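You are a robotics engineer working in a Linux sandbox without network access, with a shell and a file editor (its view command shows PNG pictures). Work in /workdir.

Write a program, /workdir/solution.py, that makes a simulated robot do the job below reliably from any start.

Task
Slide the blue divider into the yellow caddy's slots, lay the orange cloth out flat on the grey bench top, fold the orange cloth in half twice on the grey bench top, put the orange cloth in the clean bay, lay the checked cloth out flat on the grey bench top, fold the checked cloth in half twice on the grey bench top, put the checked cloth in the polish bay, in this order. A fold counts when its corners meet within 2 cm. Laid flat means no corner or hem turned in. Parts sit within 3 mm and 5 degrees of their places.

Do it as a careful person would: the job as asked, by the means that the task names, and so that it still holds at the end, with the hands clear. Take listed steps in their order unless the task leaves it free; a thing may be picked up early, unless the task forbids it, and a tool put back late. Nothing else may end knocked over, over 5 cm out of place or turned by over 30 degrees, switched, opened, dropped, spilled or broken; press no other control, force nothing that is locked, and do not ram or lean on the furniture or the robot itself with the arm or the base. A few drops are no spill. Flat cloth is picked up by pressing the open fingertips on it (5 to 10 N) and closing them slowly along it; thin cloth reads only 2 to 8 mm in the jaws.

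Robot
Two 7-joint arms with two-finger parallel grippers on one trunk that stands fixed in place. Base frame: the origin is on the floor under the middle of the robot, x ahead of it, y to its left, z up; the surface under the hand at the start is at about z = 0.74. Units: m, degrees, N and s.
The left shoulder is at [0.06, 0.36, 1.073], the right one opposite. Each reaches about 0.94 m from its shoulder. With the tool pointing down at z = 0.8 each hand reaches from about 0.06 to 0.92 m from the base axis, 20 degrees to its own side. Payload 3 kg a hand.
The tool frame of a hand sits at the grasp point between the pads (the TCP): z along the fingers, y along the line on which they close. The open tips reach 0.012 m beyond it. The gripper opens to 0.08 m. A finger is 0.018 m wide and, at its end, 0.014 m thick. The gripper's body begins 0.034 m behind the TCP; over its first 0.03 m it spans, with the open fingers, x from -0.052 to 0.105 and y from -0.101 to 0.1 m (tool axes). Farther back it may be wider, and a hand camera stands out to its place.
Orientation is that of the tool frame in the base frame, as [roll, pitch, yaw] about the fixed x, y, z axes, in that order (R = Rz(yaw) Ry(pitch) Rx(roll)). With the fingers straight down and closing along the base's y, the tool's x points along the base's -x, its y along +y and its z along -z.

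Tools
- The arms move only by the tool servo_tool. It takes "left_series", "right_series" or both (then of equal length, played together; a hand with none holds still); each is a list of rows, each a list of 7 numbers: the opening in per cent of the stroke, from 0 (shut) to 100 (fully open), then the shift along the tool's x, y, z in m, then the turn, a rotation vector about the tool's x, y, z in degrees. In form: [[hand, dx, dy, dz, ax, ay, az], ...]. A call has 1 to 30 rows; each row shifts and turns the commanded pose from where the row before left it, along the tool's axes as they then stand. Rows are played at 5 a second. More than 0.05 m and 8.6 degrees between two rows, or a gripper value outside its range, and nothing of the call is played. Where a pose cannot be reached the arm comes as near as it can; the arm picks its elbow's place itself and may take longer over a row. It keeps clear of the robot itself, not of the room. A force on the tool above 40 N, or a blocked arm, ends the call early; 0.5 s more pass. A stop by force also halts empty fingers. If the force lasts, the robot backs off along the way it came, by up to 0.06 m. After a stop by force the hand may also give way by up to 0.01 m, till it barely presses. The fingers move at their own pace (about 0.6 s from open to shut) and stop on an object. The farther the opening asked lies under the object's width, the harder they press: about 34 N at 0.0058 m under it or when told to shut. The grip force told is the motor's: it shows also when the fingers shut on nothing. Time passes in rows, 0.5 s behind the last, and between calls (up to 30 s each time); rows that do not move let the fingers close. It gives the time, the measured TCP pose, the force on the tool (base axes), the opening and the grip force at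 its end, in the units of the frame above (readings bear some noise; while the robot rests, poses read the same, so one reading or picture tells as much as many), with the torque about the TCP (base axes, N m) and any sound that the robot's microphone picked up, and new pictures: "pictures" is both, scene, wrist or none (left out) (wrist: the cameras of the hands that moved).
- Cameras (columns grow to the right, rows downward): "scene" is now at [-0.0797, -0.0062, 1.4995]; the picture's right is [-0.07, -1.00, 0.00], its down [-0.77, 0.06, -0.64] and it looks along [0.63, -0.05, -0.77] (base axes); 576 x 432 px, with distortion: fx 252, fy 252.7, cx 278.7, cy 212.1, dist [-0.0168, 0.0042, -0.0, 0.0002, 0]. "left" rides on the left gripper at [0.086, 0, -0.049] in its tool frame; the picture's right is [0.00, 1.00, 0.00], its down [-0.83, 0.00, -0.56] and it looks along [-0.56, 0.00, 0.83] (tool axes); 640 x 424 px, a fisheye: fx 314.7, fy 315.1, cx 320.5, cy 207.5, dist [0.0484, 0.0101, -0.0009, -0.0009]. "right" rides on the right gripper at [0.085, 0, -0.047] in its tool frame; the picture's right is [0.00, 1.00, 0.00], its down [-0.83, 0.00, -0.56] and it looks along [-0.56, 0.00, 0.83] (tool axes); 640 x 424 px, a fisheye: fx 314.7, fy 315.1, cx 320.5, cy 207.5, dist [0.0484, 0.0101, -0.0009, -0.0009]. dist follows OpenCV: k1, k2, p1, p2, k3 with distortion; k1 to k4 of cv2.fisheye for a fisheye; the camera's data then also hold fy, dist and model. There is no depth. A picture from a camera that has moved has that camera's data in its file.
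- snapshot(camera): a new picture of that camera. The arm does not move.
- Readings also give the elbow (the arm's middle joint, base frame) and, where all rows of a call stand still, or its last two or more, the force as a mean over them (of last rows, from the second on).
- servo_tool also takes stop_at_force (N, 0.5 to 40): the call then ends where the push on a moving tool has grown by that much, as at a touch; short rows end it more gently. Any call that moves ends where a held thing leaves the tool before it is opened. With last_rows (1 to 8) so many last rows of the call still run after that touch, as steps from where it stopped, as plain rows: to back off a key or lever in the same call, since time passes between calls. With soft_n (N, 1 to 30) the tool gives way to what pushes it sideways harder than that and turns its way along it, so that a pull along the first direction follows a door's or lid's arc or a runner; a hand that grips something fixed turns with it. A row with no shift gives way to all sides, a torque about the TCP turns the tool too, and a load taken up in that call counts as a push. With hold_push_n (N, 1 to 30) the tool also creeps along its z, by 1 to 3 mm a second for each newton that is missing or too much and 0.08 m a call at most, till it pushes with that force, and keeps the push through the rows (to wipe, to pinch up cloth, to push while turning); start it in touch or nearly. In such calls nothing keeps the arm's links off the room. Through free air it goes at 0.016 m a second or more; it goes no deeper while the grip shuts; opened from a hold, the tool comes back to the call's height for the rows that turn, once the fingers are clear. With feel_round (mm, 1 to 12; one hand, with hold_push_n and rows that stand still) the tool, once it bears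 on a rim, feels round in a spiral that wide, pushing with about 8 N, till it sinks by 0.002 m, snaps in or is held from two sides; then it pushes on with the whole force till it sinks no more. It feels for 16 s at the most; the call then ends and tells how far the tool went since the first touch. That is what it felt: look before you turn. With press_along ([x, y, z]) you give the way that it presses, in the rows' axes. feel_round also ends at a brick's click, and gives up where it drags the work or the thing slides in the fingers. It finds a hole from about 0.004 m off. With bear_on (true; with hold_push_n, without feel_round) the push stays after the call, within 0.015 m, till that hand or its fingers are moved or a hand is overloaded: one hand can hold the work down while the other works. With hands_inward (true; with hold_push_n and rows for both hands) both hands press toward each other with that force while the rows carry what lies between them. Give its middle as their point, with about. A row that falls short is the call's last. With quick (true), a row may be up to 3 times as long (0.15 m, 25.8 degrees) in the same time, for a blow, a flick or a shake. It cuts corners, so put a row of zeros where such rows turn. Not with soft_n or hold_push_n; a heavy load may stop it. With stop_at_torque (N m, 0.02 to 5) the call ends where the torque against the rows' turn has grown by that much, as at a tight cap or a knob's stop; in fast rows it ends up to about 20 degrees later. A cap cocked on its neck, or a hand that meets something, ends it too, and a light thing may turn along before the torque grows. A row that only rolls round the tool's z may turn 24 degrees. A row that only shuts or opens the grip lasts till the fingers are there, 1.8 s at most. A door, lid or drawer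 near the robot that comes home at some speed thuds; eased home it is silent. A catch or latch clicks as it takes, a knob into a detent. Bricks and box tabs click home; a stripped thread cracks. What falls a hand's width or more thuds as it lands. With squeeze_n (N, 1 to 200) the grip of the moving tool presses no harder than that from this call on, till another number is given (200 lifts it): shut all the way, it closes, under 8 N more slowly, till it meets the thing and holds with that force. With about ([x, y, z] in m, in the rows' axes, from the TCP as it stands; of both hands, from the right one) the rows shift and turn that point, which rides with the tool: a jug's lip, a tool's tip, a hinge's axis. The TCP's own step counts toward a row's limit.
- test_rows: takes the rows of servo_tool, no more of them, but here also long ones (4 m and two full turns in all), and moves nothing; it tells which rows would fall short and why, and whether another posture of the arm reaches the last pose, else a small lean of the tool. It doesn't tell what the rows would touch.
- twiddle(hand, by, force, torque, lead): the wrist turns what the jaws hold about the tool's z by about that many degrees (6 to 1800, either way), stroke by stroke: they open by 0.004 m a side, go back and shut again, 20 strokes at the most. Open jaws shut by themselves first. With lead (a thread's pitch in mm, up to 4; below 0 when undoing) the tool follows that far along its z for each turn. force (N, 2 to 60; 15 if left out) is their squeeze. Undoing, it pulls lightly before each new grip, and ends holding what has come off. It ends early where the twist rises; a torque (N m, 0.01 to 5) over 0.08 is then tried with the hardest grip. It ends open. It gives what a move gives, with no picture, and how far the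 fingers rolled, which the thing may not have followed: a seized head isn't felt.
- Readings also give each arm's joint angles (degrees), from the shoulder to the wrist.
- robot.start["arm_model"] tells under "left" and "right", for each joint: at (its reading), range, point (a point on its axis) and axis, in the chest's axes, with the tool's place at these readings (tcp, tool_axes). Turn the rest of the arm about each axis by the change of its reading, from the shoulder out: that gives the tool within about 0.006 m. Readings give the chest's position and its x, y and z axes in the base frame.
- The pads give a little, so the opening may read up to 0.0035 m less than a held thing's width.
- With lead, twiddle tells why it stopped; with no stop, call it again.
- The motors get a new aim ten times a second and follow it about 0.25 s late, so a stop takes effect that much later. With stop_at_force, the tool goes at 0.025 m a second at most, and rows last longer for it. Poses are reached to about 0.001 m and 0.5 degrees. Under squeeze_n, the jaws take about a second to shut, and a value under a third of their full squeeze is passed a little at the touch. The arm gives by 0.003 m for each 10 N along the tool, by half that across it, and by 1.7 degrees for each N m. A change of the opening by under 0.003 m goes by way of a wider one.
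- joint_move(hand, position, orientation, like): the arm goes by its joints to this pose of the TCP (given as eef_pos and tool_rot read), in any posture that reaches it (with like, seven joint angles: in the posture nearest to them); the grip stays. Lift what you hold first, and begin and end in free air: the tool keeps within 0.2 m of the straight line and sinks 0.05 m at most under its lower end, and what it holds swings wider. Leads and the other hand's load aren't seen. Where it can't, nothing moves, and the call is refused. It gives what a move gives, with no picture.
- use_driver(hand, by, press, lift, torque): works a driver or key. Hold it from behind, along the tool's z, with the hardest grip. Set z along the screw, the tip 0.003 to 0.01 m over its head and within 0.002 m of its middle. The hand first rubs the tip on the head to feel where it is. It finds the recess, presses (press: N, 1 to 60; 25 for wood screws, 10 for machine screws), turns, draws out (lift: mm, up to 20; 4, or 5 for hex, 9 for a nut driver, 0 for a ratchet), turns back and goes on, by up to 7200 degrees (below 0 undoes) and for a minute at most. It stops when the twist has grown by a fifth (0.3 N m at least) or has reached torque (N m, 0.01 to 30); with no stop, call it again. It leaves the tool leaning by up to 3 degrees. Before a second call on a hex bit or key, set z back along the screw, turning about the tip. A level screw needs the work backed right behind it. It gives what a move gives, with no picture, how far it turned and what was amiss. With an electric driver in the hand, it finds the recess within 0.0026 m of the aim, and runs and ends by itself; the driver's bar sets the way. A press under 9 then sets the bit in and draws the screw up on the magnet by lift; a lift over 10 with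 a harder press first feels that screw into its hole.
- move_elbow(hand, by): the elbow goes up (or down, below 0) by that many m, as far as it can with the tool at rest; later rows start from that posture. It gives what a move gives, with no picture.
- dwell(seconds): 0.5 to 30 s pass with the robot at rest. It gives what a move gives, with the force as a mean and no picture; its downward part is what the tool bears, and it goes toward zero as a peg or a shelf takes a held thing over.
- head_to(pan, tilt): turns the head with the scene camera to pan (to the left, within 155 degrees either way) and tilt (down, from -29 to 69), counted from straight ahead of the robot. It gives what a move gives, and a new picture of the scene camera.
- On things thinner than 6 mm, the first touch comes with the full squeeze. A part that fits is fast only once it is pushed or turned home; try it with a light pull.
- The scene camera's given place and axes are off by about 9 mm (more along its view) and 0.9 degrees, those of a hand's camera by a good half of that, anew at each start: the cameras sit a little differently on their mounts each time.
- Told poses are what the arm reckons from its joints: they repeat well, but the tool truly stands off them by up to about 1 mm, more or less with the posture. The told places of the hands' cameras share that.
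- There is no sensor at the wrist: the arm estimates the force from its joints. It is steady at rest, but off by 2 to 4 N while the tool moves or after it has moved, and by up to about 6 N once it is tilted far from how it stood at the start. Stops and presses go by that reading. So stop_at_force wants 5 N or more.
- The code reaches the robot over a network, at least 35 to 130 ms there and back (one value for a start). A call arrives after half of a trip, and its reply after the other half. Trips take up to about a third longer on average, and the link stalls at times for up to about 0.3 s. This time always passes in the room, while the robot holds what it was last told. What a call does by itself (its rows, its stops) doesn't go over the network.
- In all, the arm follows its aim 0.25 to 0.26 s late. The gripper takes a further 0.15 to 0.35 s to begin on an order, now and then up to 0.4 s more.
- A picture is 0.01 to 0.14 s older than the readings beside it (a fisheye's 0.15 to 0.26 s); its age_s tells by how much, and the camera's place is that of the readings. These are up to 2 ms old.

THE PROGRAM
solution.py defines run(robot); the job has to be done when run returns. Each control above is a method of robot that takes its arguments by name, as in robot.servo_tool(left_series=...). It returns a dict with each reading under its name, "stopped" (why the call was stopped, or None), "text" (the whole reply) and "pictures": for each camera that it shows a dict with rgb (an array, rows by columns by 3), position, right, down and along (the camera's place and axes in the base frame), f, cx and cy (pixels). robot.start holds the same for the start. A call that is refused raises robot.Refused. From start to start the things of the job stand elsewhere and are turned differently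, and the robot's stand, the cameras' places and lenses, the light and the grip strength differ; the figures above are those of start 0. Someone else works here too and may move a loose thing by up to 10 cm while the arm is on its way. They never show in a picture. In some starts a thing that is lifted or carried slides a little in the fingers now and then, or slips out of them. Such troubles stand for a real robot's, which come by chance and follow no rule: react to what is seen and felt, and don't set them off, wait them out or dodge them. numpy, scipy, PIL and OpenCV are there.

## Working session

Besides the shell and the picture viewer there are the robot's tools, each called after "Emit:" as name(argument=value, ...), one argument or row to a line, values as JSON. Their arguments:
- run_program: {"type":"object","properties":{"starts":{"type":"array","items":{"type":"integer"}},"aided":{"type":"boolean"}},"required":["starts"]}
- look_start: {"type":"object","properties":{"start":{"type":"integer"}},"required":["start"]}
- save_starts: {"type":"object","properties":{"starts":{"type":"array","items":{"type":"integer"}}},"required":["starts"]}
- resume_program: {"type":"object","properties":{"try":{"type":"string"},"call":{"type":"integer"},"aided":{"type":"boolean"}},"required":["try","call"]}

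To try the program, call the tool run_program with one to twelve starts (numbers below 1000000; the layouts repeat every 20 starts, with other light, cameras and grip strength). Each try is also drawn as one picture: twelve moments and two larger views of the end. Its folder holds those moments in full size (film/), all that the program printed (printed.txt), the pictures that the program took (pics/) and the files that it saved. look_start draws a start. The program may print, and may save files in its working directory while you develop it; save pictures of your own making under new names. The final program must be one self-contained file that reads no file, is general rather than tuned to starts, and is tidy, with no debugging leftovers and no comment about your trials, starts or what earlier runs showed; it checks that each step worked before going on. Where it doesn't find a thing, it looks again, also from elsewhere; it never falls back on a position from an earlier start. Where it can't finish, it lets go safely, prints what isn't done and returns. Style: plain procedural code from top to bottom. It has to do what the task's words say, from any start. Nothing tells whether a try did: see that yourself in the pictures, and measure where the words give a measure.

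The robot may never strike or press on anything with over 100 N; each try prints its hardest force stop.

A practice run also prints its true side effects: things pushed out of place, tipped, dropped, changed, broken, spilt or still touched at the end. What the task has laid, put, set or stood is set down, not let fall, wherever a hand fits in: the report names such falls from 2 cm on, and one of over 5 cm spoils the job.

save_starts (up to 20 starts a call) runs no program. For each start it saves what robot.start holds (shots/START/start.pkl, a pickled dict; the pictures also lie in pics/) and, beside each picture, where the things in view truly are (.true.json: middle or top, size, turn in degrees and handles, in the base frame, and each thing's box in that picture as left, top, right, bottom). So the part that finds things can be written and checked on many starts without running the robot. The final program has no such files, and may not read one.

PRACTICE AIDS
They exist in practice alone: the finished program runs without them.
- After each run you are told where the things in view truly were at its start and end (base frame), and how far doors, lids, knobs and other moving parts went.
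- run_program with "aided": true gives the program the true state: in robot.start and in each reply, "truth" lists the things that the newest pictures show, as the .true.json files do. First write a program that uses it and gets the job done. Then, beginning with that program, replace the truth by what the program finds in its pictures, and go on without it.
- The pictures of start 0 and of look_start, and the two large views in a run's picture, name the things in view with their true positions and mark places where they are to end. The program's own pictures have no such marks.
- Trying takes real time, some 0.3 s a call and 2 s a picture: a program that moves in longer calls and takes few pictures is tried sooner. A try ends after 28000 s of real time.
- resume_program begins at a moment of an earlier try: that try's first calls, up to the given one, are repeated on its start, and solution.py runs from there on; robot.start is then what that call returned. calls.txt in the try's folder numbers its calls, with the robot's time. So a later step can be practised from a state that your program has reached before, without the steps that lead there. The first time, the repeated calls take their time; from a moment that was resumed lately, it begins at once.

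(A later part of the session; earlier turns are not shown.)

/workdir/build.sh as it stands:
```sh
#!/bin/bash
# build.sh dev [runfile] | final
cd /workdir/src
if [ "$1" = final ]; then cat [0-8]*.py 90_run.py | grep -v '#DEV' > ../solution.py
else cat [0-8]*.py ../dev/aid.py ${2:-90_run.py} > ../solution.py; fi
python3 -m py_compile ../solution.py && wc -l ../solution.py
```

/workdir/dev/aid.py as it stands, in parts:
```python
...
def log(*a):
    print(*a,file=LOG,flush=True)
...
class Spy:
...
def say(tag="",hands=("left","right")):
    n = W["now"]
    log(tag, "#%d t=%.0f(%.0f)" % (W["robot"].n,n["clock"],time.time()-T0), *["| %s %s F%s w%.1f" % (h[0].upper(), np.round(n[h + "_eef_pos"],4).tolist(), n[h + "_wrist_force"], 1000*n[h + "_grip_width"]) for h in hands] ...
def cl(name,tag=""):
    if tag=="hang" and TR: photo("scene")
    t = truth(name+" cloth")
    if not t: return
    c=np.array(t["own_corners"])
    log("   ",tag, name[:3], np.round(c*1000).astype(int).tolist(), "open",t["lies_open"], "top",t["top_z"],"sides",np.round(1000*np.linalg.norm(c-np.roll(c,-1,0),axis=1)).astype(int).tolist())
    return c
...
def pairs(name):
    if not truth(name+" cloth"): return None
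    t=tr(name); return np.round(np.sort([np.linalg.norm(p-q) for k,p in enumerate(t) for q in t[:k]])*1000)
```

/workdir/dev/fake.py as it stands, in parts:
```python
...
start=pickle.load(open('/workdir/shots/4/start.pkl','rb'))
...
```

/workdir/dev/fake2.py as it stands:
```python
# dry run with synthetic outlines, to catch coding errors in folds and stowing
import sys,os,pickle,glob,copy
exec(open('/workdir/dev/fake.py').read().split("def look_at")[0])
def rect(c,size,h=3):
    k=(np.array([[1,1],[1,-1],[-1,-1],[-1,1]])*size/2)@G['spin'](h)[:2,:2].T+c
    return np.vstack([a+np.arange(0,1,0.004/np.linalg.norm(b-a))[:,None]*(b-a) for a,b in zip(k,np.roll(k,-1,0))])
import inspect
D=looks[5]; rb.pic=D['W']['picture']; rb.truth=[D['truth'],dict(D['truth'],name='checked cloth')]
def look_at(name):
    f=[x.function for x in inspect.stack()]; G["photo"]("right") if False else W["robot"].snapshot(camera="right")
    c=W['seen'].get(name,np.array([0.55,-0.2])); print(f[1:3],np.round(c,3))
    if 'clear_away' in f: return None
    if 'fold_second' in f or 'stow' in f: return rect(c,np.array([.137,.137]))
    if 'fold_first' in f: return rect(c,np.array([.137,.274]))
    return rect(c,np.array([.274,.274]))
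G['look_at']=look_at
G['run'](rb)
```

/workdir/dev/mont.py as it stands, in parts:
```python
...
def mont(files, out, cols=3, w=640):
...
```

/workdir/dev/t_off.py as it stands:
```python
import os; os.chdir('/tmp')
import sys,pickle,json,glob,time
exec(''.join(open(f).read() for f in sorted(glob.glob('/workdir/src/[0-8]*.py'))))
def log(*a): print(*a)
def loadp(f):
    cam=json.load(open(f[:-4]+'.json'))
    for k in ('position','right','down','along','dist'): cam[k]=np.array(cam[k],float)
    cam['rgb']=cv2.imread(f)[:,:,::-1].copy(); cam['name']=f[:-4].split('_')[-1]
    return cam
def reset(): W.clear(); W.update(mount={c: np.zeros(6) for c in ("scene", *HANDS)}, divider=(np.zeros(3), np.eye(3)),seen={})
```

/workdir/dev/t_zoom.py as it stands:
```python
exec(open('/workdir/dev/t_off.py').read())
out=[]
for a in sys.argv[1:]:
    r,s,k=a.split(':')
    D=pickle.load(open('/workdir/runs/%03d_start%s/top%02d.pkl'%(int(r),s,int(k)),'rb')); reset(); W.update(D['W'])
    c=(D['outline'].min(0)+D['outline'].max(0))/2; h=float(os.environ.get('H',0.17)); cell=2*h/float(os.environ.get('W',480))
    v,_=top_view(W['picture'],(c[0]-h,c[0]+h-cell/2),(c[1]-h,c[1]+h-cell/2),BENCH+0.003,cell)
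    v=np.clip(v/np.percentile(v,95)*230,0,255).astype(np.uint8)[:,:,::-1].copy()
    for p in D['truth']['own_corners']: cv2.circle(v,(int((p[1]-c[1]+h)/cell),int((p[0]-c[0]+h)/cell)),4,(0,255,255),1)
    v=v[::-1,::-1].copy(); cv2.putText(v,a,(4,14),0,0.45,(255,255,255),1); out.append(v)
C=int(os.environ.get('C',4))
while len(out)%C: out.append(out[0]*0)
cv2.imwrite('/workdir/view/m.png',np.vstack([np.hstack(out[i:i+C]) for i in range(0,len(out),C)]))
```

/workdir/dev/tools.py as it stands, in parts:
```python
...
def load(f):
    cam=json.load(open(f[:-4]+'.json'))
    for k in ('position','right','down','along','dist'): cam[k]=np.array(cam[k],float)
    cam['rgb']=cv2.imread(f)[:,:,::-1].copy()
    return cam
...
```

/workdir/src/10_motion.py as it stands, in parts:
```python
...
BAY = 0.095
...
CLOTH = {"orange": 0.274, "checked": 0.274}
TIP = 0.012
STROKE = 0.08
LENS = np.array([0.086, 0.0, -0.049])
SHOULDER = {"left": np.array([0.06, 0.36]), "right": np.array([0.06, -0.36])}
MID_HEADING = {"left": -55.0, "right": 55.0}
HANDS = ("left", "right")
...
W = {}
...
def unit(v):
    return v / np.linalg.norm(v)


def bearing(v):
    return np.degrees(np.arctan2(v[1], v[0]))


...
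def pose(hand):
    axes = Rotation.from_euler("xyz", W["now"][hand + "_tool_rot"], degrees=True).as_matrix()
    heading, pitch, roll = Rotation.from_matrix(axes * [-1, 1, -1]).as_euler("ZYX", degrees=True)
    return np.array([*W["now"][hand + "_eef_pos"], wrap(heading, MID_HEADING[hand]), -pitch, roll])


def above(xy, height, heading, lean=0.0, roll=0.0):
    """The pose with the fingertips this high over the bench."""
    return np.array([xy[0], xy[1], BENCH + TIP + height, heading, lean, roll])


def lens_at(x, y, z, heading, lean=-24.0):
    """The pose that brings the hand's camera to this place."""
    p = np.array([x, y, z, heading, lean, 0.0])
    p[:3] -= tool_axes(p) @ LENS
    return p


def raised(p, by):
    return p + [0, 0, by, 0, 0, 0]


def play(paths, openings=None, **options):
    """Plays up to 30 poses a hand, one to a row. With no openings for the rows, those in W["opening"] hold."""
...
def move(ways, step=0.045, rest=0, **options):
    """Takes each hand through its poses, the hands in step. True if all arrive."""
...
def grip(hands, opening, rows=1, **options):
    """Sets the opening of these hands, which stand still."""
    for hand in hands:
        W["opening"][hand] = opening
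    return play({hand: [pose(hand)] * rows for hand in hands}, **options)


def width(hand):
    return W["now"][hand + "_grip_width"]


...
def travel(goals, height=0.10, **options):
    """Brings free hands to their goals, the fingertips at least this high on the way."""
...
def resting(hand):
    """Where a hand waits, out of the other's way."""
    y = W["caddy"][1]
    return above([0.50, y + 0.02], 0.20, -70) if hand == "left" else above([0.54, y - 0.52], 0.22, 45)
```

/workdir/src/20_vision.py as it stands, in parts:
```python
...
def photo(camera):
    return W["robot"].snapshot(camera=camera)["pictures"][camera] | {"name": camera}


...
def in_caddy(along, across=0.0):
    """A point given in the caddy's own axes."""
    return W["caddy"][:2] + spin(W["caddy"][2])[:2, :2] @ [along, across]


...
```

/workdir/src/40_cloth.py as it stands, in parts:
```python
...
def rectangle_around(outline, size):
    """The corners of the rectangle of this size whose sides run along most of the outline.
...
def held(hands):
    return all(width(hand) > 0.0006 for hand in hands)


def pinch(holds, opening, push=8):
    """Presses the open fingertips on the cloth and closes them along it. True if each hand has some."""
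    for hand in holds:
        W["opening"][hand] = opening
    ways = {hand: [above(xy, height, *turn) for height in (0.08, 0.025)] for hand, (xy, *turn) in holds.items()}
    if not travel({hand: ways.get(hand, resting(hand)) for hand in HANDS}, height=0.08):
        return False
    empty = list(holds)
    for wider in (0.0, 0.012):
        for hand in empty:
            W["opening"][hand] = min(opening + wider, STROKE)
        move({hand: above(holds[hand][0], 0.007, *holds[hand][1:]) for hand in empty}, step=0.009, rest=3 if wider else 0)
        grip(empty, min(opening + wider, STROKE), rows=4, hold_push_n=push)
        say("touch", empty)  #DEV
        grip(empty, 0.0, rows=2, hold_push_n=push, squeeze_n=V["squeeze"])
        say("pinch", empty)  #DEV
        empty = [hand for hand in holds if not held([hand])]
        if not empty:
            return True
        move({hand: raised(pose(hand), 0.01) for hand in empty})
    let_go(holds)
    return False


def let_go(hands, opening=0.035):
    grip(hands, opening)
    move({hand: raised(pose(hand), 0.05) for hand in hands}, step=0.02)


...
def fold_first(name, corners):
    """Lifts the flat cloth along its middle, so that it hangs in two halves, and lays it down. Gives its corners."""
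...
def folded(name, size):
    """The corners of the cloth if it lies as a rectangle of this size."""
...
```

```bash
cd /workdir; for s in 6 8 9 11; do echo "== $s"; grep -B12 "FOLDED .0.14 0.27" runs/009_start$s/log.txt | head -12 | grep -v -E "^look|^VARI|^hem"| tail -8 | sed 's/ open.*//; s/ elb.*//; s/t=[0-9]*([0-9]*)//; s/, /,/g' | cut -c1-170; done; echo; grep -h -B2 "STOP.*40 N" runs/009_start{0,4,7}/log.txt | sed 's/, /,/g; s/the force on.*//; s/t=[0-9]*([0-9]*)//' | cut -c1-175 | grep -v VARIANT | head -40
```

```text
== 6
    seen ora [[278,15,735],[542,-5,763],[547,-253,749],[295,-242,756]]
state orange 11 share 0.92 corners [25. 13. 17. 11.] sides 19 true [31. 13. 23.  8.]
   straighten right [-4.8,12.8,31.5,94.8,4.3,95.8,26.9]
touch #187  | L [0.4091,0.0007,0.7536] F[-1.5,1.2,5.2] w49.9 | R [0.4221,-0.2379,0.7536] F[-5.0,-5.0,24.2] w49.7
   STOP call 188 stopped in row 1 (right hand): the force on the tool passed its limit at 40 N (the readings are from after the stop); the commanded pose is now the me
pinch #188  | L [0.4095,0.0003,0.7539] F[-1.7,-0.8,1.8] w40.3 | R [0.4224,-0.2379,0.7545] F[0.2,-0.1,2.9] w39.6
hung #190  | L [0.641,-0.0038,0.8958] F[-1.5,0.4,0.4] w0.0 | R [0.6414,-0.2425,0.8964] F[-0.2,-0.5,0.7] w0.0
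    seen ora [[281,16,736],[539,-5,764],[542,-256,749],[295,-245,755]]
== 8
    seen ora [[589,-313,750],[320,-311,741],[344,-41,741],[585,-44,751]]
state orange 11 share 0.92 corners [ 7.  3. 13. 20.] sides 21 true [ 4.  2.  9. 32.]
   straighten right [-3.9,12.4,23.6,94.2,2.9,97.4,19.7]
touch #194  | L [0.45,-0.06,0.7538] F[-2.0,1.7,6.0] w50.0 | R [0.4533,-0.2988,0.7538] F[-1.2,-1.1,3.8] w50.0
   STOP call 195 stopped in row 1 (right hand): the force on the tool passed its limit at 40 N (the readings are from after the stop); the commanded pose is now the me
pinch #195  | L [0.4501,-0.0603,0.7541] F[-0.4,0.1,3.6] w29.0 | R [0.4535,-0.2985,0.7537] F[-1.2,-0.1,11.9] w29.0
hung #197  | L [0.654,-0.0548,0.8977] F[0.5,-0.1,1.4] w0.7 | R [0.6539,-0.2925,0.8971] F[-0.7,-0.6,1.4] w0.7
    seen ora [[579,-317,750],[341,-315,741],[342,-40,744],[577,-46,751]]
== 9
pressed #176  | L [0.7024,-0.0558,0.7544] F[-3.9,0.3,8.8] w2.5 | R [0.7033,-0.3052,0.754] F[-2.4,0.7,8.5] w2.5
drawn #178  | L [0.7323,-0.0568,0.7542] F[-4.2,-0.7,9.7] w40.0 | R [0.7328,-0.3058,0.7539] F[-2.8,1.1,8.8] w40.0
    seen ora [[505,-324,742],[504,-50,741],[747,-46,741],[748,-322,741]]
state orange 10 share 0.91 corners [ 3.  5. 21. 23.] sides 22 true [11. 15. 16. 20.]
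touch #185  | L [0.6209,-0.0648,0.7537] F[-1.5,2.3,8.1] w50.0 | R [0.6257,-0.3022,0.7532] F[-3.0,0.3,8.0] w49.9
pinch #186  | L [0.6218,-0.0654,0.7538] F[0.8,0.5,6.3] w10.1 | R [0.6264,-0.3019,0.7532] F[-1.6,-0.2,9.4] w2.3
hung #188  | L [0.6545,-0.055,0.8969] F[-1.4,-0.5,-1.9] w10.1 | R [0.6533,-0.2925,0.8971] F[0.1,0.8,-1.3] w2.2
    seen ora [[519,-314,741],[509,-42,754],[566,-39,743],[564,-315,741]]
== 11
drawn #189  | L [0.7506,-0.0048,0.755] F[-2.0,-1.0,9.2] w51.6 | R [0.7493,-0.2558,0.7525] F[-4.5,-0.4,11.5] w52.8
   SHORT [[0.0,0.0,0.0,0.2,0.0,0.0],[0.032,0.004,0.001,0.0,0.3,0.1]] stops so far: 2,the hardest at 40 N
    seen ora [[756,-264,741],[520,-253,741],[532,20,748],[788,-8,753]]
state orange 11 share 0.89 corners [19. 42.  4.  2.] sides 43 true [23. 37.  2.  3.]
touch #198  | L [0.6656,-0.004,0.7549] F[0.2,-0.5,8.8] w50.0 | R [0.6572,-0.2419,0.7532] F[-2.5,-2.4,9.1] w50.4
pinch #199  | L [0.6663,-0.005,0.755] F[2.2,-1.6,8.4] w3.2 | R [0.657,-0.2417,0.7532] F[-1.4,2.6,8.2] w4.4
hung #201  | L [0.6633,-0.0049,0.8973] F[2.5,-0.2,0.5] w2.8 | R [0.6628,-0.2426,0.8976] F[0.0,1.2,-0.5] w2.4
    seen ora [[563,-258,760],[547,-258,755],[559,13,741],[549,0,756]]

draw [ 0.45 -0.22] -22
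   straighten right [5.1,8.4,19.7,98.9,7.1,95.1,24.5]
   STOP call 35 stopped in row 4 (right hand): 
--
hung #140  | L [0.8299,-0.0041,1.0216] F[1.2,-4.1,1.6] w2.4 | R [0.8303,-0.255,1.0208] F[-1.4,3.4,-0.1] w2.4 elb 0.22 [10,30,-3,99,-15,12,-69]
    hang ora [[835,-269,985],[850,9,988],[871,12,804],[859,-261,796]] open 0.14 top 1.022 sides [278,185,273,191]
   STOP call 143 stopped in row 3 (right hand): 
--
pair score 1.78 [0.525 0.043] [ 0.504 -0.246] off true [40. 11.]
touch #273  | L [0.5548,0.025,0.754] F[-2.7,0.5,8.3] w50.0 | R [0.5159,-0.2312,0.7521] F[-2.4,-0.7,9.6] w50.5 elb 0.22 [6,28,8,139,-15,14,-54]
   STOP call 274 stopped in row 1 (right hand): 
--
pair score 1.99 [ 0.776 -0.32 ] [ 0.624 -0.162] off true [ 4. 21.]
touch #336  | L [0.6559,-0.1486,0.7556] F[-1.6,1.1,7.4] w50.2 | R [0.7623,-0.2855,0.7522] F[0.7,0.8,8.8] w50.0 elb 0.17 [-7,55,16,84,-20,43,-110]
   STOP call 337 stopped in row 1 (right hand): 
--
draw [ 0.343 -0.176] 3
   STOP call 349 stopped in row 4 (right hand): 
touch #349  | R [0.3426,-0.1752,0.7536] F[0.8,-1.0,2.6] w54.8 elb 0.28 [33,18,-3,163,-13,-1,40]
   STOP call 350 stopped in row 1 (right hand): 
--
hung #52  | L [0.3251,-0.0545,1.0723] F[-0.6,-5.6,-0.2] w2.2 | R [0.3245,-0.2927,1.0717] F[-2.8,6.6,0.2] w2.6 elb 0.23 [4,-22,4,140,7,101,-83]
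pressed #54  | L [0.7031,-0.0563,0.7564] F[-2.5,-4.8,5.9] w2.2 | R [0.7035,-0.2911,0.7548] F[-3.3,3.3,6.7] w2.6 elb 0.25 [4,45,3,102,-3,33,-83]
   STOP call 55 stopped in row 8 (right hand): 
--
taut 0.226 #79  | L [0.5602,-0.0567,1.045] F[0.5,-4.5,-0.4] w5.1 | R [0.5591,-0.2837,1.0483] F[-1.8,3.5,-1.1] w2.6 elb 0.24 [7,-6,2,129,0,57,-82]
hung #80  | L [0.813,-0.0548,1.0727] F[0.0,-3.7,-4.1] w4.8 | R [0.8131,-0.2818,1.0721] F[-4.4,2.9,-1.7] w2.6 elb 0.25 [7,23,-2,103,-12,15,-73]
   STOP call 82 stopped in row 3 (right hand): 
--
hung #110  | L [0.8132,-0.0538,1.0227] F[-1.7,-3.8,-2.9] w3.5 | R [0.813,-0.2737,1.022] F[-1.3,0.6,-4.1] w2.6 elb 0.26 [11,27,-6,104,-11,9,-73]
    hang ora [[820,-276,785],[824,-291,998],[832,-42,996],[834,-4,810]] open 0.13 top 1.024 sides [214,249,190,274]
   STOP call 113 stopped in row 3 (right hand): 
--
hem 2 3
   straighten right [-33.7,20.3,60.0,94.0,-6.5,97.7,28.3]
   STOP call 155 stopped in row 4 (right hand): 
touch #155  | L [0.3748,-0.0483,0.7544] F[0.5,-0.8,1.0] w49.9 | R [0.3749,-0.2911,0.7544] F[-1.4,0.7,-1.2] w49.9 elb 0.27 [13,18,3,166,13,-3,-88]
   STOP call 156 stopped in row 1 (right hand): 
--
hem 2 3
```

```bash
cd /workdir; cat > dev/mkres.py <<'E'
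# embeds W of earlier looks (RUN:START:LOOK) so that resumed tries can go on
import sys,pickle,numpy as np,re
out={}
for a in sys.argv[1:]:
    r,s,k=a.split(':'); d='/workdir/runs/%03d_start%s/'%(int(r),s)
    D=pickle.load(open(d+'top%02d.pkl'%int(k),'rb')); w=D['W']
    t=float([l for l in open(d+'calls.txt') if l.split()[0]==str(D['call'])][0].split()[1])
    out[t]=dict(name=D['name'],front=float(w['front']),wall=float(w['wall']),caddy=w['caddy'].tolist(),mount={c:m.tolist() for c,m in w['mount'].items()},seen=((D['outline'].min(0)+D['outline'].max(0))/2).tolist(),tag=a)
    print(a,'call',D['call'],t)
open('/workdir/dev/res.py','w').write('RES=%r\n'%out+'''
import random,os
RND=random.Random(os.urandom(8))
def resume(robot):
    robot=Spy(robot); r=RES[min(RES,key=lambda t:abs(t-robot.start["clock"]))]
    W.update(robot=robot, now=robot.start, opening={h:float(np.clip(robot.start[h+"_grip_width"],0,STROKE)) for h in HANDS}, seen={r["name"]:np.array(r["seen"])}, chance=np.random.default_rng(RND.randrange(10**6)),
             mount={c:np.array(m) for c,m in r["mount"].items()}, divider=(np.zeros(3), np.eye(3)),front=r["front"],wall=r["wall"],caddy=np.array(r["caddy"]),name=r["name"],bay=dict(clean=BAY,polish=-BAY))
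    log("RESUMED",r["tag"]); return r["name"]
''')
E
python3 dev/mkres.py 9:0:8 9:4:11 9:3:21 9:8:7 9:7:13
python3 - <<'E'
p='/workdir/build.sh'; s=open(p).read()
s=s.replace('../dev/aid.py ${2','../dev/aid.py ../dev/res.py ${2'); open(p,'w').write(s)
p='/workdir/src/40_cloth.py'; s=open(p).read()
a=s.index('def pinch('); b=s.index('def let_go(')
s=s[:a]+'''def pressed(hand, by=PRESS):
    """The pose to aim at so that the hand, which stands on the bench, presses on it."""
    return raised(pose(hand), -by)


def pinch(holds, opening):
    """Presses the open fingertips on the cloth and closes them along it. True if each hand has some."""
    for hand in holds:
        W["opening"][hand] = opening
    ways = {hand: [above(xy, height, *turn) for height in (0.08, 0.025)] for hand, (xy, *turn) in holds.items()}
    if not travel({hand: ways.get(hand, resting(hand)) for hand in HANDS}, height=0.08):
        return False
    empty = list(holds)
    for wider in (0.0, 0.012):
        for hand in empty:
            W["opening"][hand] = min(opening + wider, STROKE)
        move({hand: [above(holds[hand][0], height, *holds[hand][1:]) for height in (0.008, 0.004, 0.0005)] for hand in empty}, step=0.009, rest=1)
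        say("touch", empty)  #DEV
        play({hand: [pressed(hand, V["press"])] * 4 for hand in empty}, [min(opening + wider, STROKE)] * 2 + [0, 0], squeeze_n=V["squeeze"])
        say("pinch", empty)  #DEV
        empty = [hand for hand in holds if not held([hand])]
        if not empty:
            return True
        move({hand: raised(pose(hand), 0.01) for hand in empty})
    let_go(holds)
    return False


'''+s[b:]
s=s.replace('return all(width(hand) > 0.0006 for hand in hands)','return all(0.0012 < width(hand) < 0.02 for hand in hands)')
open(p,'w').write(s)
p='/workdir/src/10_motion.py'; s=open(p).read()
s=s.replace('STROKE = 0.08\n','STROKE = 0.08\nPRESS = 0.0022\n'); open(p,'w').write(s)
E
cat > dev/x10.py <<'E'
V = dict(opening=0.04, side=0.014, flap=0.004, both=1.25, squeeze=30, press=0.0022, draw=0.035, more=0.004, back=0.0, speed=0.035, pics=False)
def pick(**k):
    c={a:RND.choice(b) for a,b in k.items()}; V.update(c); log("VARIANT",c)
def fold2(name,corners):
    side,way=CLOTH[name],unit(corners[0]-corners[1])
    pick(how=["edge","edge","brush"],hems=[0.0,0.02],op2=[0.06,0.07])
    middle=corners.mean(0)+V["hems"]*unit(corners[0]-corners[3])
    if not pinch({"left":(middle,bearing(way)-90,0.0)},V["op2"]): return None
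    photo("left"); cl(name,"gathered")
    move({"left":raised(pose("left"),side/2)},step=0.02)
    y=W["caddy"][1]-0.30; f=W["front"]; L=side/2-V["op2"]/2+0.01
    if V["how"]=="edge":
        move({"left":[above([f-0.045,y],0.14,-90),above([f-0.045,y],0.035,-90)]},step=0.03,rest=1); say("out",["left"]); cl(name,"hang")
        move({"left":[above([f+0.06,y],0.035,-90),above([f+0.17,y],0.02,-90),above([f+0.20,y],0.006,-90)]},step=0.02)
    else:
        move({"left":above([f+0.03,y],L+0.02,-90)},step=0.03,rest=1); say("out",["left"]); cl(name,"hang")
        move({"left":[above([f+0.04,y],L+0.005,-90),above([f+0.16,y],0.8*L,-90),above([f+0.24,y],0.4*L,-90),above([f+0.28,y],0.006,-90)]},step=0.02)
    say("laid",["left"]); photo("left"); cl(name,"laid")
    W["seen"][name]=pose("left")[:2]-[0.06,0]
    let_go(["left"],0.03)
    return folded(name,np.full(2,side/2))
def stow2(name,bay,corners):
    pick(turn=[0,-90],op3=[0.06,0.075])
    h=bearing(corners[0]-corners[3]); c=corners.mean(0)
    if not pinch({"left":(c,h+V["turn"],0.0)},V["op3"]): return
    photo("left"); cl(name,"gathered")
    g=in_caddy(W["bay"][bay]); hd=W["caddy"][2]
    move({"left":[raised(pose("left"),0.15),above(g,0.15,hd)]},step=0.03,rest=1); cl(name,"hang")
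    move({"left":[above(g,0.06,hd)]},step=0.02)
    move({"left":[above(g,0.012,hd)]},step=0.005,stop_at_force=6); say("in bay",["left"])
    photo("left"); cl(name,"down")
    grip(["left"],0.05); move({"left":raised(pose("left"),0.10)},step=0.02)
    W["opening"]["left"]=STROKE
    travel({"left":lens_at(*g,1.08,0)},rest=2); photo("left"); cl(name,"stowed"); log("STOWED",pairs(name))
def run(robot):
    name=resume(robot)
    corners=rectangle_around(look_at(name),np.full(2,0.274))
    corners=fold_first(name,corners)
    if corners is not None: corners=fold2(name,corners)
    if corners is not None: stow2(name,"polish" if name=="orange" else "polish",corners)
    say("end")
E
./build.sh dev ../dev/x10.py; python3 dev/fake2.py 2>&1 | tail; tail -3 /tmp/log.txt
```

```text
9:0:8 call 102 215.1
9:4:11 call 150 324.9
9:3:21 call 265 593.0
9:8:7 call 86 189.8
9:7:13 call 171 385.0
1131 ../solution.py
['run', '<module>'] [ 0.639 -0.183]
['folded', 'fold_first'] [ 0.502 -0.174]
['folded', 'fold2'] [ 0.516 -0.1  ]
    laid ora [[395, -264, 743], [394, 3, 747], [655, 1, 749], [639, -250, 741]] open 0.96 top 0.757 sides [267, 261, 252, 244]
FOLDED [0.14 0.14] corners [137.   1.   0.   1.] sides 123 rect [0.274 0.274] PAIRS [244. 252. 261. 267. 352. 371.]
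end #22 t=33(0) | L [0.5757, -0.0996, 0.808] F[0.0, 0.0, 0.0] w30.0 | R [0.54, -0.3196, 0.972] F[0.0, 0.0, 0.0] w30.0 elb 0.25 [7, 7, 5, 122, -1, 51, 12]
```

Emit:
resume_program(
  try="009_start0",
  call=102,
  aided=true,
)

```text
start 0: the program ran to its end; ended at 302 s after 48 calls; force stops 1, the hardest at 40 N; side effects: none; picture: runs/010_start0/film.png
truly, at the start (base frame, m): blue divider middle [0.489, 0.421, 0.78], turned -70.0 degrees; orange cloth middle [0.412, -0.271, 0.758], its own corners [[0.389, -0.289, 0.741], [0.35, -0.206, 0.741], [0.438, -0.183, 0.741], [0.485, -0.351, 0.741]], 30% lying open; grey bench top top [0.645, 0.295, 0.74], turned 90.0 degrees; clean bay top [0.57, 0.25, 0.744], turned -180.0 degrees; checked cloth middle [0.638, -0.255, 0.757], its own corners [[0.694, -0.303, 0.744], [0.683, -0.192, 0.743], [0.63, -0.143, 0.744], [0.603, -0.316, 0.745]], 27% lying open; polish bay top [0.38, 0.25, 0.744], turned -180.0 degrees; yellow wiper caddy middle [0.475, 0.25, 0.767], turned -180.0 degrees; divider rest middle [0.489, 0.421, 0.751], turned -70.0 degrees
truly, at the end (base frame, m): blue divider middle [0.489, 0.421, 0.78], turned -70.0 degrees; orange cloth middle [0.376, 0.253, 0.759], its own corners [[0.428, 0.242, 0.747], [0.416, 0.245, 0.746], [0.402, 0.198, 0.745], [0.443, 0.2, 0.745]], 21% lying open; grey bench top top [0.645, 0.295, 0.74], turned 90.0 degrees; clean bay top [0.57, 0.25, 0.744], turned -180.0 degrees; checked cloth middle [0.765, -0.438, 0.757], its own corners [[0.713, -0.458, 0.741], [0.828, -0.493, 0.741], [0.798, -0.387, 0.743], [0.745, -0.374, 0.741]], 22% lying open; polish bay top [0.38, 0.25, 0.744], turned -180.0 degrees; yellow wiper caddy middle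 [0.475, 0.25, 0.767], turned -180.0 degrees; divider rest middle [0.489, 0.421, 0.751], turned -70.0 degrees
```

Emit:
resume_program(
  try="009_start8",
  call=86,
  aided=true,
)

```text
start 8: the program ran to its end; ended at 268 s after 40 calls; force stops 0; side effects: none; picture: runs/011_start8/film.png
truly, at the start (base frame, m): blue divider middle [0.445, 0.351, 0.78], turned -103.0 degrees; orange cloth middle [0.462, -0.321, 0.758], its own corners [[0.439, -0.339, 0.741], [0.4, -0.256, 0.741], [0.488, -0.233, 0.741], [0.535, -0.401, 0.741]], 30% lying open; grey bench top top [0.695, 0.245, 0.74], turned 90.0 degrees; clean bay top [0.62, 0.2, 0.744], turned -180.0 degrees; checked cloth middle [0.688, -0.305, 0.757], its own corners [[0.744, -0.353, 0.744], [0.733, -0.242, 0.743], [0.68, -0.193, 0.744], [0.653, -0.366, 0.745]], 27% lying open; polish bay top [0.43, 0.2, 0.744], turned -180.0 degrees; yellow wiper caddy middle [0.525, 0.2, 0.767], turned -180.0 degrees; divider rest middle [0.445, 0.351, 0.751], turned -103.0 degrees
truly, at the end (base frame, m): blue divider middle [0.445, 0.351, 0.78], turned -103.0 degrees; orange cloth middle [0.448, 0.147, 0.771], its own corners [[0.387, 0.157, 0.745], [0.377, 0.186, 0.745], [0.479, 0.071, 0.749], [0.454, 0.061, 0.76]], 21% lying open; grey bench top top [0.695, 0.245, 0.74], turned 90.0 degrees; clean bay top [0.62, 0.2, 0.744], turned -180.0 degrees; checked cloth middle [0.751, -0.486, 0.761], its own corners [[0.706, -0.497, 0.741], [0.798, -0.471, 0.741], [0.812, -0.441, 0.741], [0.73, -0.43, 0.741]], 17% lying open; polish bay top [0.43, 0.2, 0.744], turned -180.0 degrees; yellow wiper caddy middle [0.525, 0.2, 0.767], turned -180.0 degrees; divider rest middle [0.445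, 0.351, 0.751], turned -103.0 degrees
```

```bash
cd /workdir; ls -lat --time-style=full-iso runs | head -4; tail -n1 runs/01*/log.txt | cut -c1-60
```

```text
total 236
drwxr-xr-x  4 agent agent 4096 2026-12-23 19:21:25.602212960 +0000 011_start8
drwxr-xr-x 59 agent agent 4096 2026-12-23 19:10:41.654241879 +0000 .
drwxr-xr-x  4 agent agent 4096 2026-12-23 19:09:46.622244350 +0000 010_start0
==> runs/010_start0/log.txt <==
end #48 t=302(760) | L [0.4389, 0.2501, 1.0008] F[-1.7, 0.1,

==> runs/011_start8/log.txt <==
end #40 t=268(624) | L [0.4908, 0.2003, 1.0001] F[-0.7, -0.6
```

```bash
cd /workdir; cat > dev/sl.sh <<'E'
#!/bin/bash
# short log
sed 's/ open.*//; s/ elb.*//; s/t=[0-9]*([0-9]*)//; s/, /,/g; s/the force on.*//; s/\. \+/ /g' "$@" | grep -v -E "^look|straighten" | cut -c1-${N:-150}
E
chmod +x dev/sl.sh; dev/sl.sh runs/010_start0/log.txt runs/011_start8/log.txt; python3 dev/mont.py 10:0 'pics/*.png'
```

```text
RESUMED 9:0:8
   SHORT [[0.0,0.0,0.0,0.1,0.0,0.3],[0.02,0.001,0.001,0.1,0.2,0.2]] stops so far: 1,the hardest at 40 N
    seen ora [[513,-268,742],[516,5,741],[784,9,748],[784,-266,743]]
touch #4  | L [0.6504,-0.0115,0.7538] F[-0.9,0.9,4.2] w50.0 | R [0.6501,-0.2492,0.7541] F[-1.4,0.3,1.8] w49.7
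pinch #5  | L [0.6511,-0.0118,0.7538] F[-0.2,0.3,6.4] w2.4 | R [0.6505,-0.2487,0.7538] F[-2.1,0.1,6.3] w2.4
hung #7  | L [0.6415,-0.0055,0.8976] F[-1.2,-0.4,-0.5] w2.4 | R [0.6418,-0.2424,0.8973] F[1.2,0.4,-0.6] w2.4
    seen ora [[535,-263,741],[532,13,743],[539,14,750],[540,-259,744]]
FOLDED [0.14 0.27] corners [4 6 2 3.] sides 4 rect [0.136 0.278] PAIRS [  7 10 272 273 276 277.]
VARIANT {'how': 'edge','hems': 0.0,'op2': 0.07}
touch #18  | L [0.4749,-0.1256,0.7544] F[0.0,0.5,2.1] w69.7
pinch #19  | L [0.4756,-0.1254,0.7566] F[-1.0,3.7,11.5] w5.9
    gathered ora [[535,-242,741],[529,-12,742],[536,-11,751],[535,-238,745]]
   SHORT [[0.001,0.0,0.008,0.1,0.2,0.9]] stops so far: 1,the hardest at 40 N
out #22  | L [0.2004,-0.0521,0.788] F[0.6,-0.2,0.3] w3.2
    hang ora [[182,-118,664],[215,-99,663],[229,-112,667],[165,-107,672]]
laid #24  | L [0.446,-0.0515,0.7604] F[-3.3,-1.8,6.5] w3.2
    laid ora [[333,-114,741],[348,-103,743],[349,-116,741],[339,-115,746]]
    seen ora [[332,-114,741],[348,-103,743],[349,-116,741],[337,-115,746]]
FOLDED [0.14 0.14] corners [3 2 5 3.] sides 3 rect [0.14 0.14] PAIRS [ 7 13 13 17 17 20.]
VARIANT {'turn': -90,'op3': 0.075}
touch #35  | L [0.4038,-0.0503,0.7559] F[-1.3,1.8,10.2] w75.1
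pinch #36  | L [0.4032,-0.0518,0.7558] F[-1.5,-0.9,15.5] w11.6
    gathered ora [[349,-113,741],[364,-104,743],[367,-117,741],[352,-103,751]]
    hang ora [[433,246,832],[429,248,834],[400,198,745],[436,225,843]]
in bay #41  | L [0.3793,0.2498,0.7724] F[0.4,-0.1,0.9] w3.8
    down ora [[430,242,746],[418,248,746],[402,198,745],[428,196,756]]
    stowed ora [[428,242,747],[416,245,746],[402,198,745],[443,200,745]]
STOWED [12 41 45 49 51 52.]
end #48  | L [0.4389,0.2501,1.0008] F[-1.7,0.1,-0.5] w79.7 | R [0.5392,-0.2703,0.9712] F[-0.5,-0.3,0.3] w79.7
RESUMED 9:8:7
    seen ora [[783,-307,749],[512,-325,741],[495,-51,750],[763,-42,748]]
touch #4  | L [0.6313,-0.0622,0.754] F[-1.0,0.4,4.0] w50.0 | R [0.6483,-0.2996,0.7539] F[-0.8,1.2,4.8] w50.4
pinch #5  | L [0.632,-0.0628,0.7542] F[-0.5,1.0,8.7] w2.4 | R [0.6489,-0.2991,0.7538] F[-2.2,0.7,9.4] w2.4
hung #7  | L [0.6542,-0.0544,0.8978] F[-0.3,0.5,0.3] w2.4 | R [0.6544,-0.2929,0.898] F[-1.1,0.9,0.9] w2.4
    seen ora [[548,-317,751],[547,-305,741],[547,-30,741],[551,-47,752]]
FOLDED [0.14 0.27] corners [15 5 2 5.] sides 7 rect [0.287 0.136] PAIRS [ 16 21 258 270 275 287.]
VARIANT {'how': 'brush','hems': 0.02,'op2': 0.07}
touch #16  | L [0.51,-0.1753,0.7544] F[-1.0,0.8,6.7] w70.3
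pinch #17  | L [0.5118,-0.1762,0.7579] F[1.0,1.4,12.4] w4.9
    gathered ora [[549,-290,752],[550,-286,741],[550,-51,741],[557,-78,750]]
   SHORT [[0.0,0.003,0.009,0.6,1.0,0.3]] head pan,tilt: [-8.6,49.6]
out #20  | L [0.3243,-0.1001,0.8826] F[0.3,-0.8,0.8] w3.2
    hang ora [[292,-142,764],[305,-137,760],[339,-121,741],[340,-129,766]]
laid #22  | L [0.5757,-0.1016,0.7602] F[-3.0,0.5,7.1] w3.2
    laid ora [[470,-152,755],[474,-146,743],[451,-138,742],[483,-135,741]]
    seen ora [[470,-152,754],[473,-146,743],[451,-137,742],[484,-134,741]]
FOLDED [0.14 0.14] corners [6 2 8 7.] sides 9 rect [0.154 0.141] PAIRS [13 16 24 26 27 33.]
VARIANT {'turn': 0,'op3': 0.06}
touch #29  | L [0.529,-0.0844,0.7569] F[-2.6,1.2,9.9] w59.8
pinch #30  | L [0.5299,-0.0849,0.7569] F[-1.4,0.8,13.5] w11.5
    gathered ora [[484,-138,760],[479,-138,745],[453,-132,741],[485,-132,741]]
    hang ora [[384,164,842],[378,177,844],[475,70,751],[445,60,769]]
in bay #35  | L [0.4305,0.2,0.7664] F[-1.4,-0.2,3.8] w9.1
    down ora [[387,157,745],[376,182,745],[478,68,748],[452,60,762]]
    stowed ora [[387,157,745],[377,186,745],[479,71,749],[454,61,760]]
STOWED [ 29 31 118 126 148 154.]
end #40  | L [0.4908,0.2003,1.0001] F[-0.7,-0.6,1.8] w79.4 | R [0.5399,-0.3194,0.9719] F[-1.6,0.5,0.2] w79.8
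11
```

```bash
cd /workdir; ls runs/010_start0/pics/*.png runs/011_start8/pics/*.png | wc -l; python3 - <<'E'
import sys,glob; sys.path.insert(0,'/workdir/dev')
from mont import mont
a=sorted(glob.glob('/workdir/runs/010_start0/pics/*.png'))[-9:]; b=sorted(glob.glob('/workdir/runs/011_start8/pics/*.png'))[-9:]
f=lambda L:[x for x in L if 'scene' not in x][-6:]
mont(f(a)+f(b),'/workdir/view/m.png',3,600)
E
```

```text
22
```

View /workdir/view/m.png

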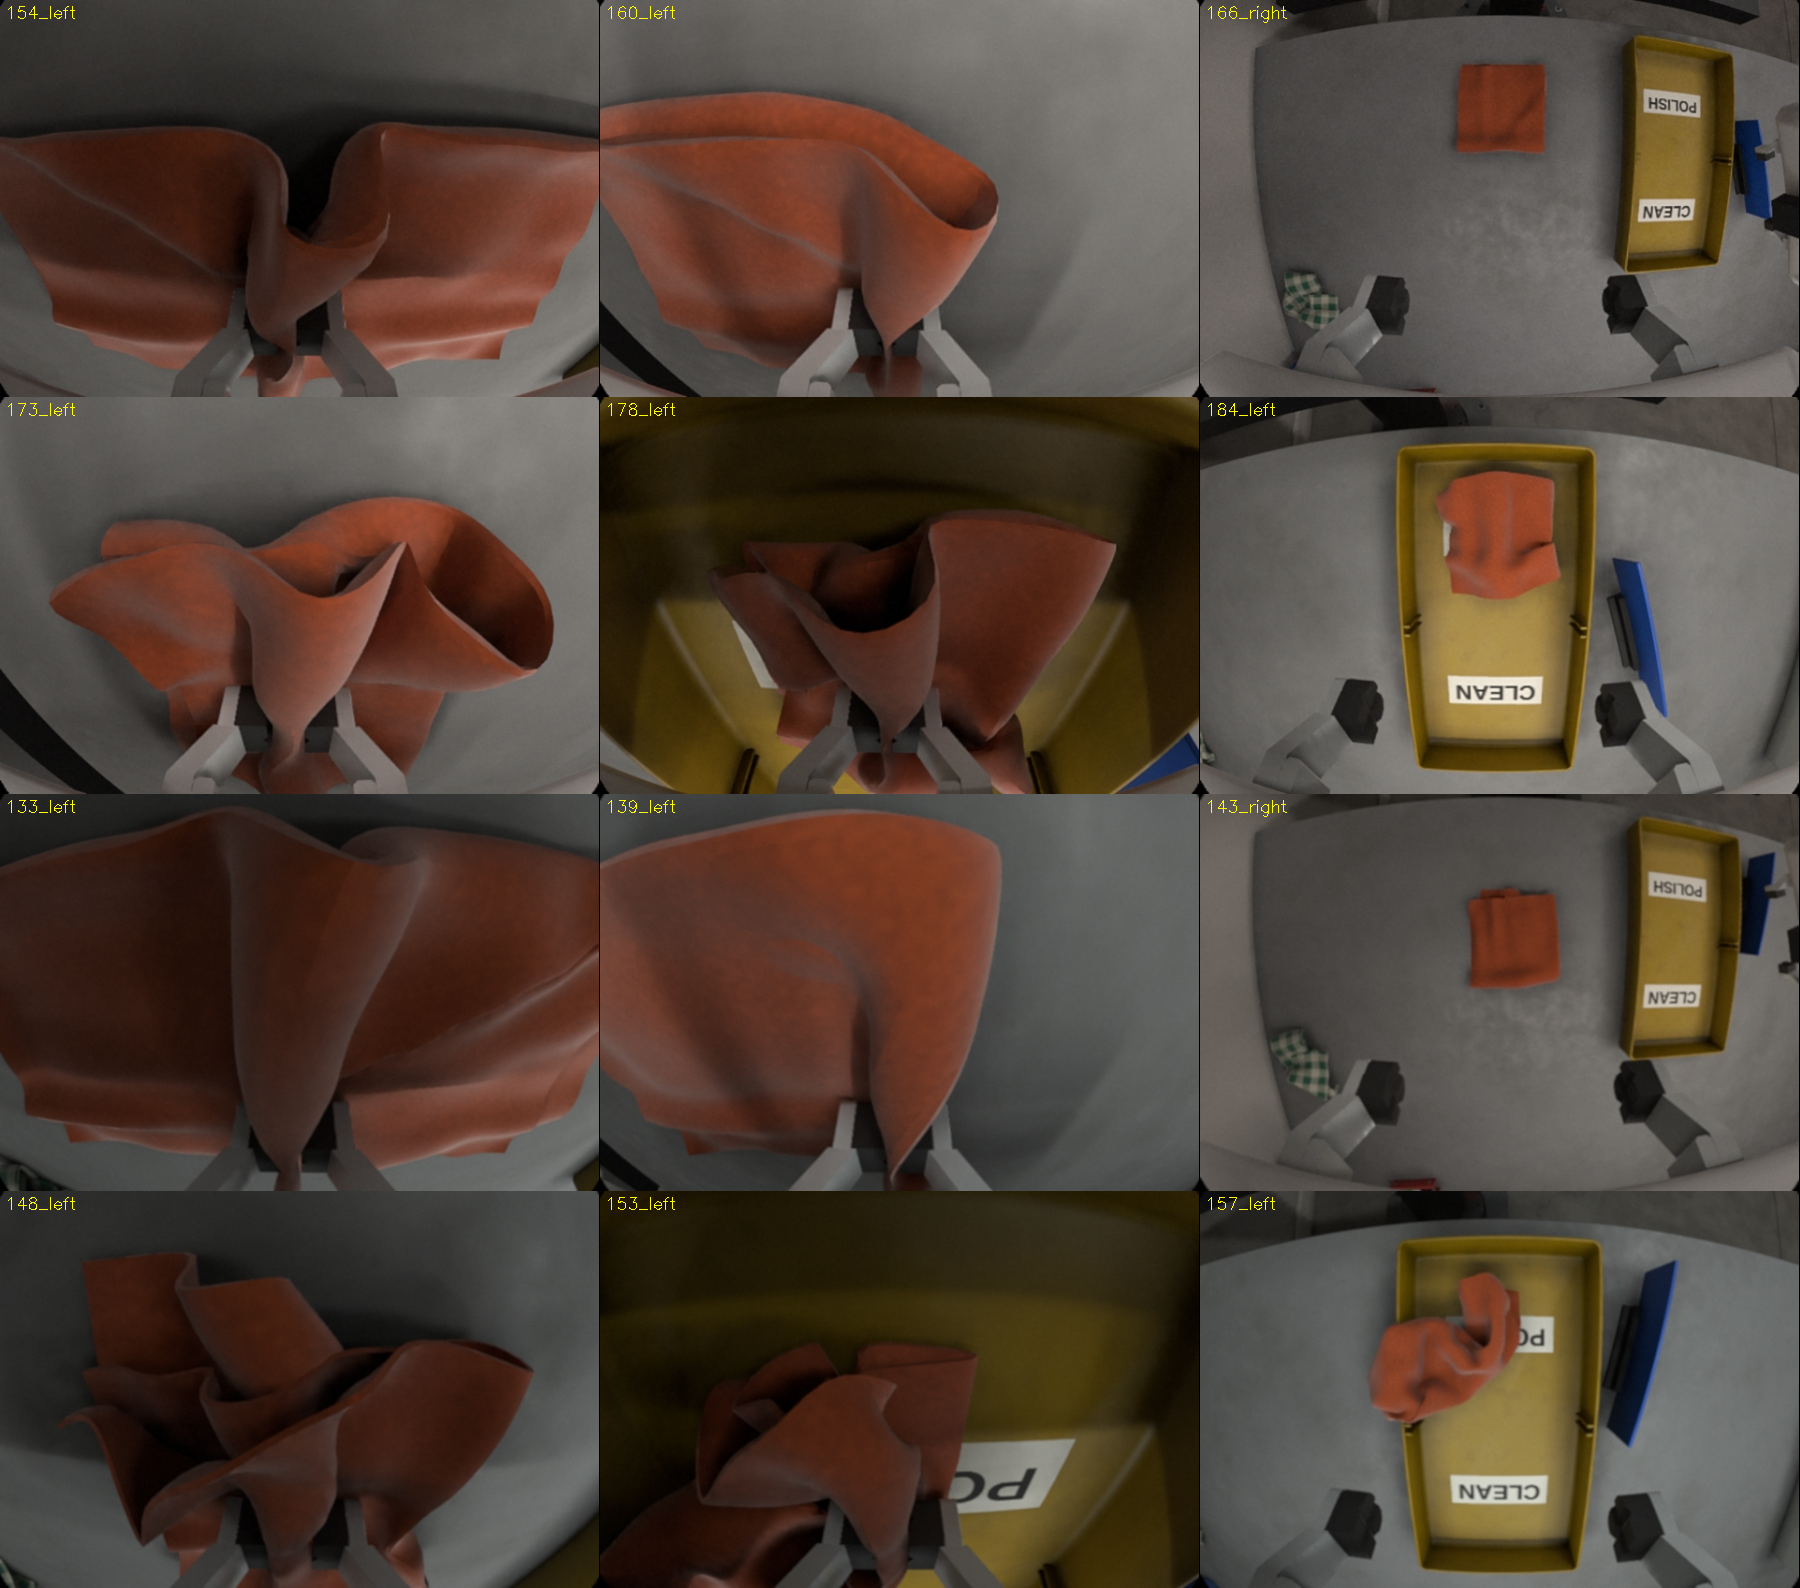

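```bash
cd /workdir
grep -E "^look|^pair|^draw |^hem|^state|^taut" runs/009_start0/log.txt | sed -n '/checked 0/,$p' | cut -c1-75 | grep -v "^look" | cut -c1-70| sed 's/corners.*//; s/#.*//' | paste -sd' ' | fold -w 200;  H=0.22 W=300 C=6 python3 dev/t_zoom.py 9:0:{17..27} 9:1:{15..21} 9:5:{18..23}
```

```text
state checked 0 share 0.22  draw [ 0.822 -0.399] 19 state checked 1 share 0.28  draw [ 0.51  -0.128] 4 state checked 2 share 0.45  draw [ 0.542 -0.155] -9 state checked 3 share 0.41  pair score 1.78 [
0.525 0.043] [ 0.504 -0.246] off true [40. 11.] state checked 4 share 0.31  draw [ 0.386 -0.004] -15 state checked 5 share 0.24  draw [ 0.551 -0.149] -23 state checked 6 share 0.42  draw [ 0.487 -0.20
4] 56 state checked 7 share 0.32  pair score 2.05 [0.536 0.048] [ 0.639 -0.224] off true [41.  6.] taut 0.334  state checked 8 share 0.42  pair score 1.99 [ 0.776 -0.32 ] [ 0.624 -0.162] off true [ 4.
 21.] state checked 9 share 0.43  draw [ 0.343 -0.176] 3 state checked 10 share 0.33 
```

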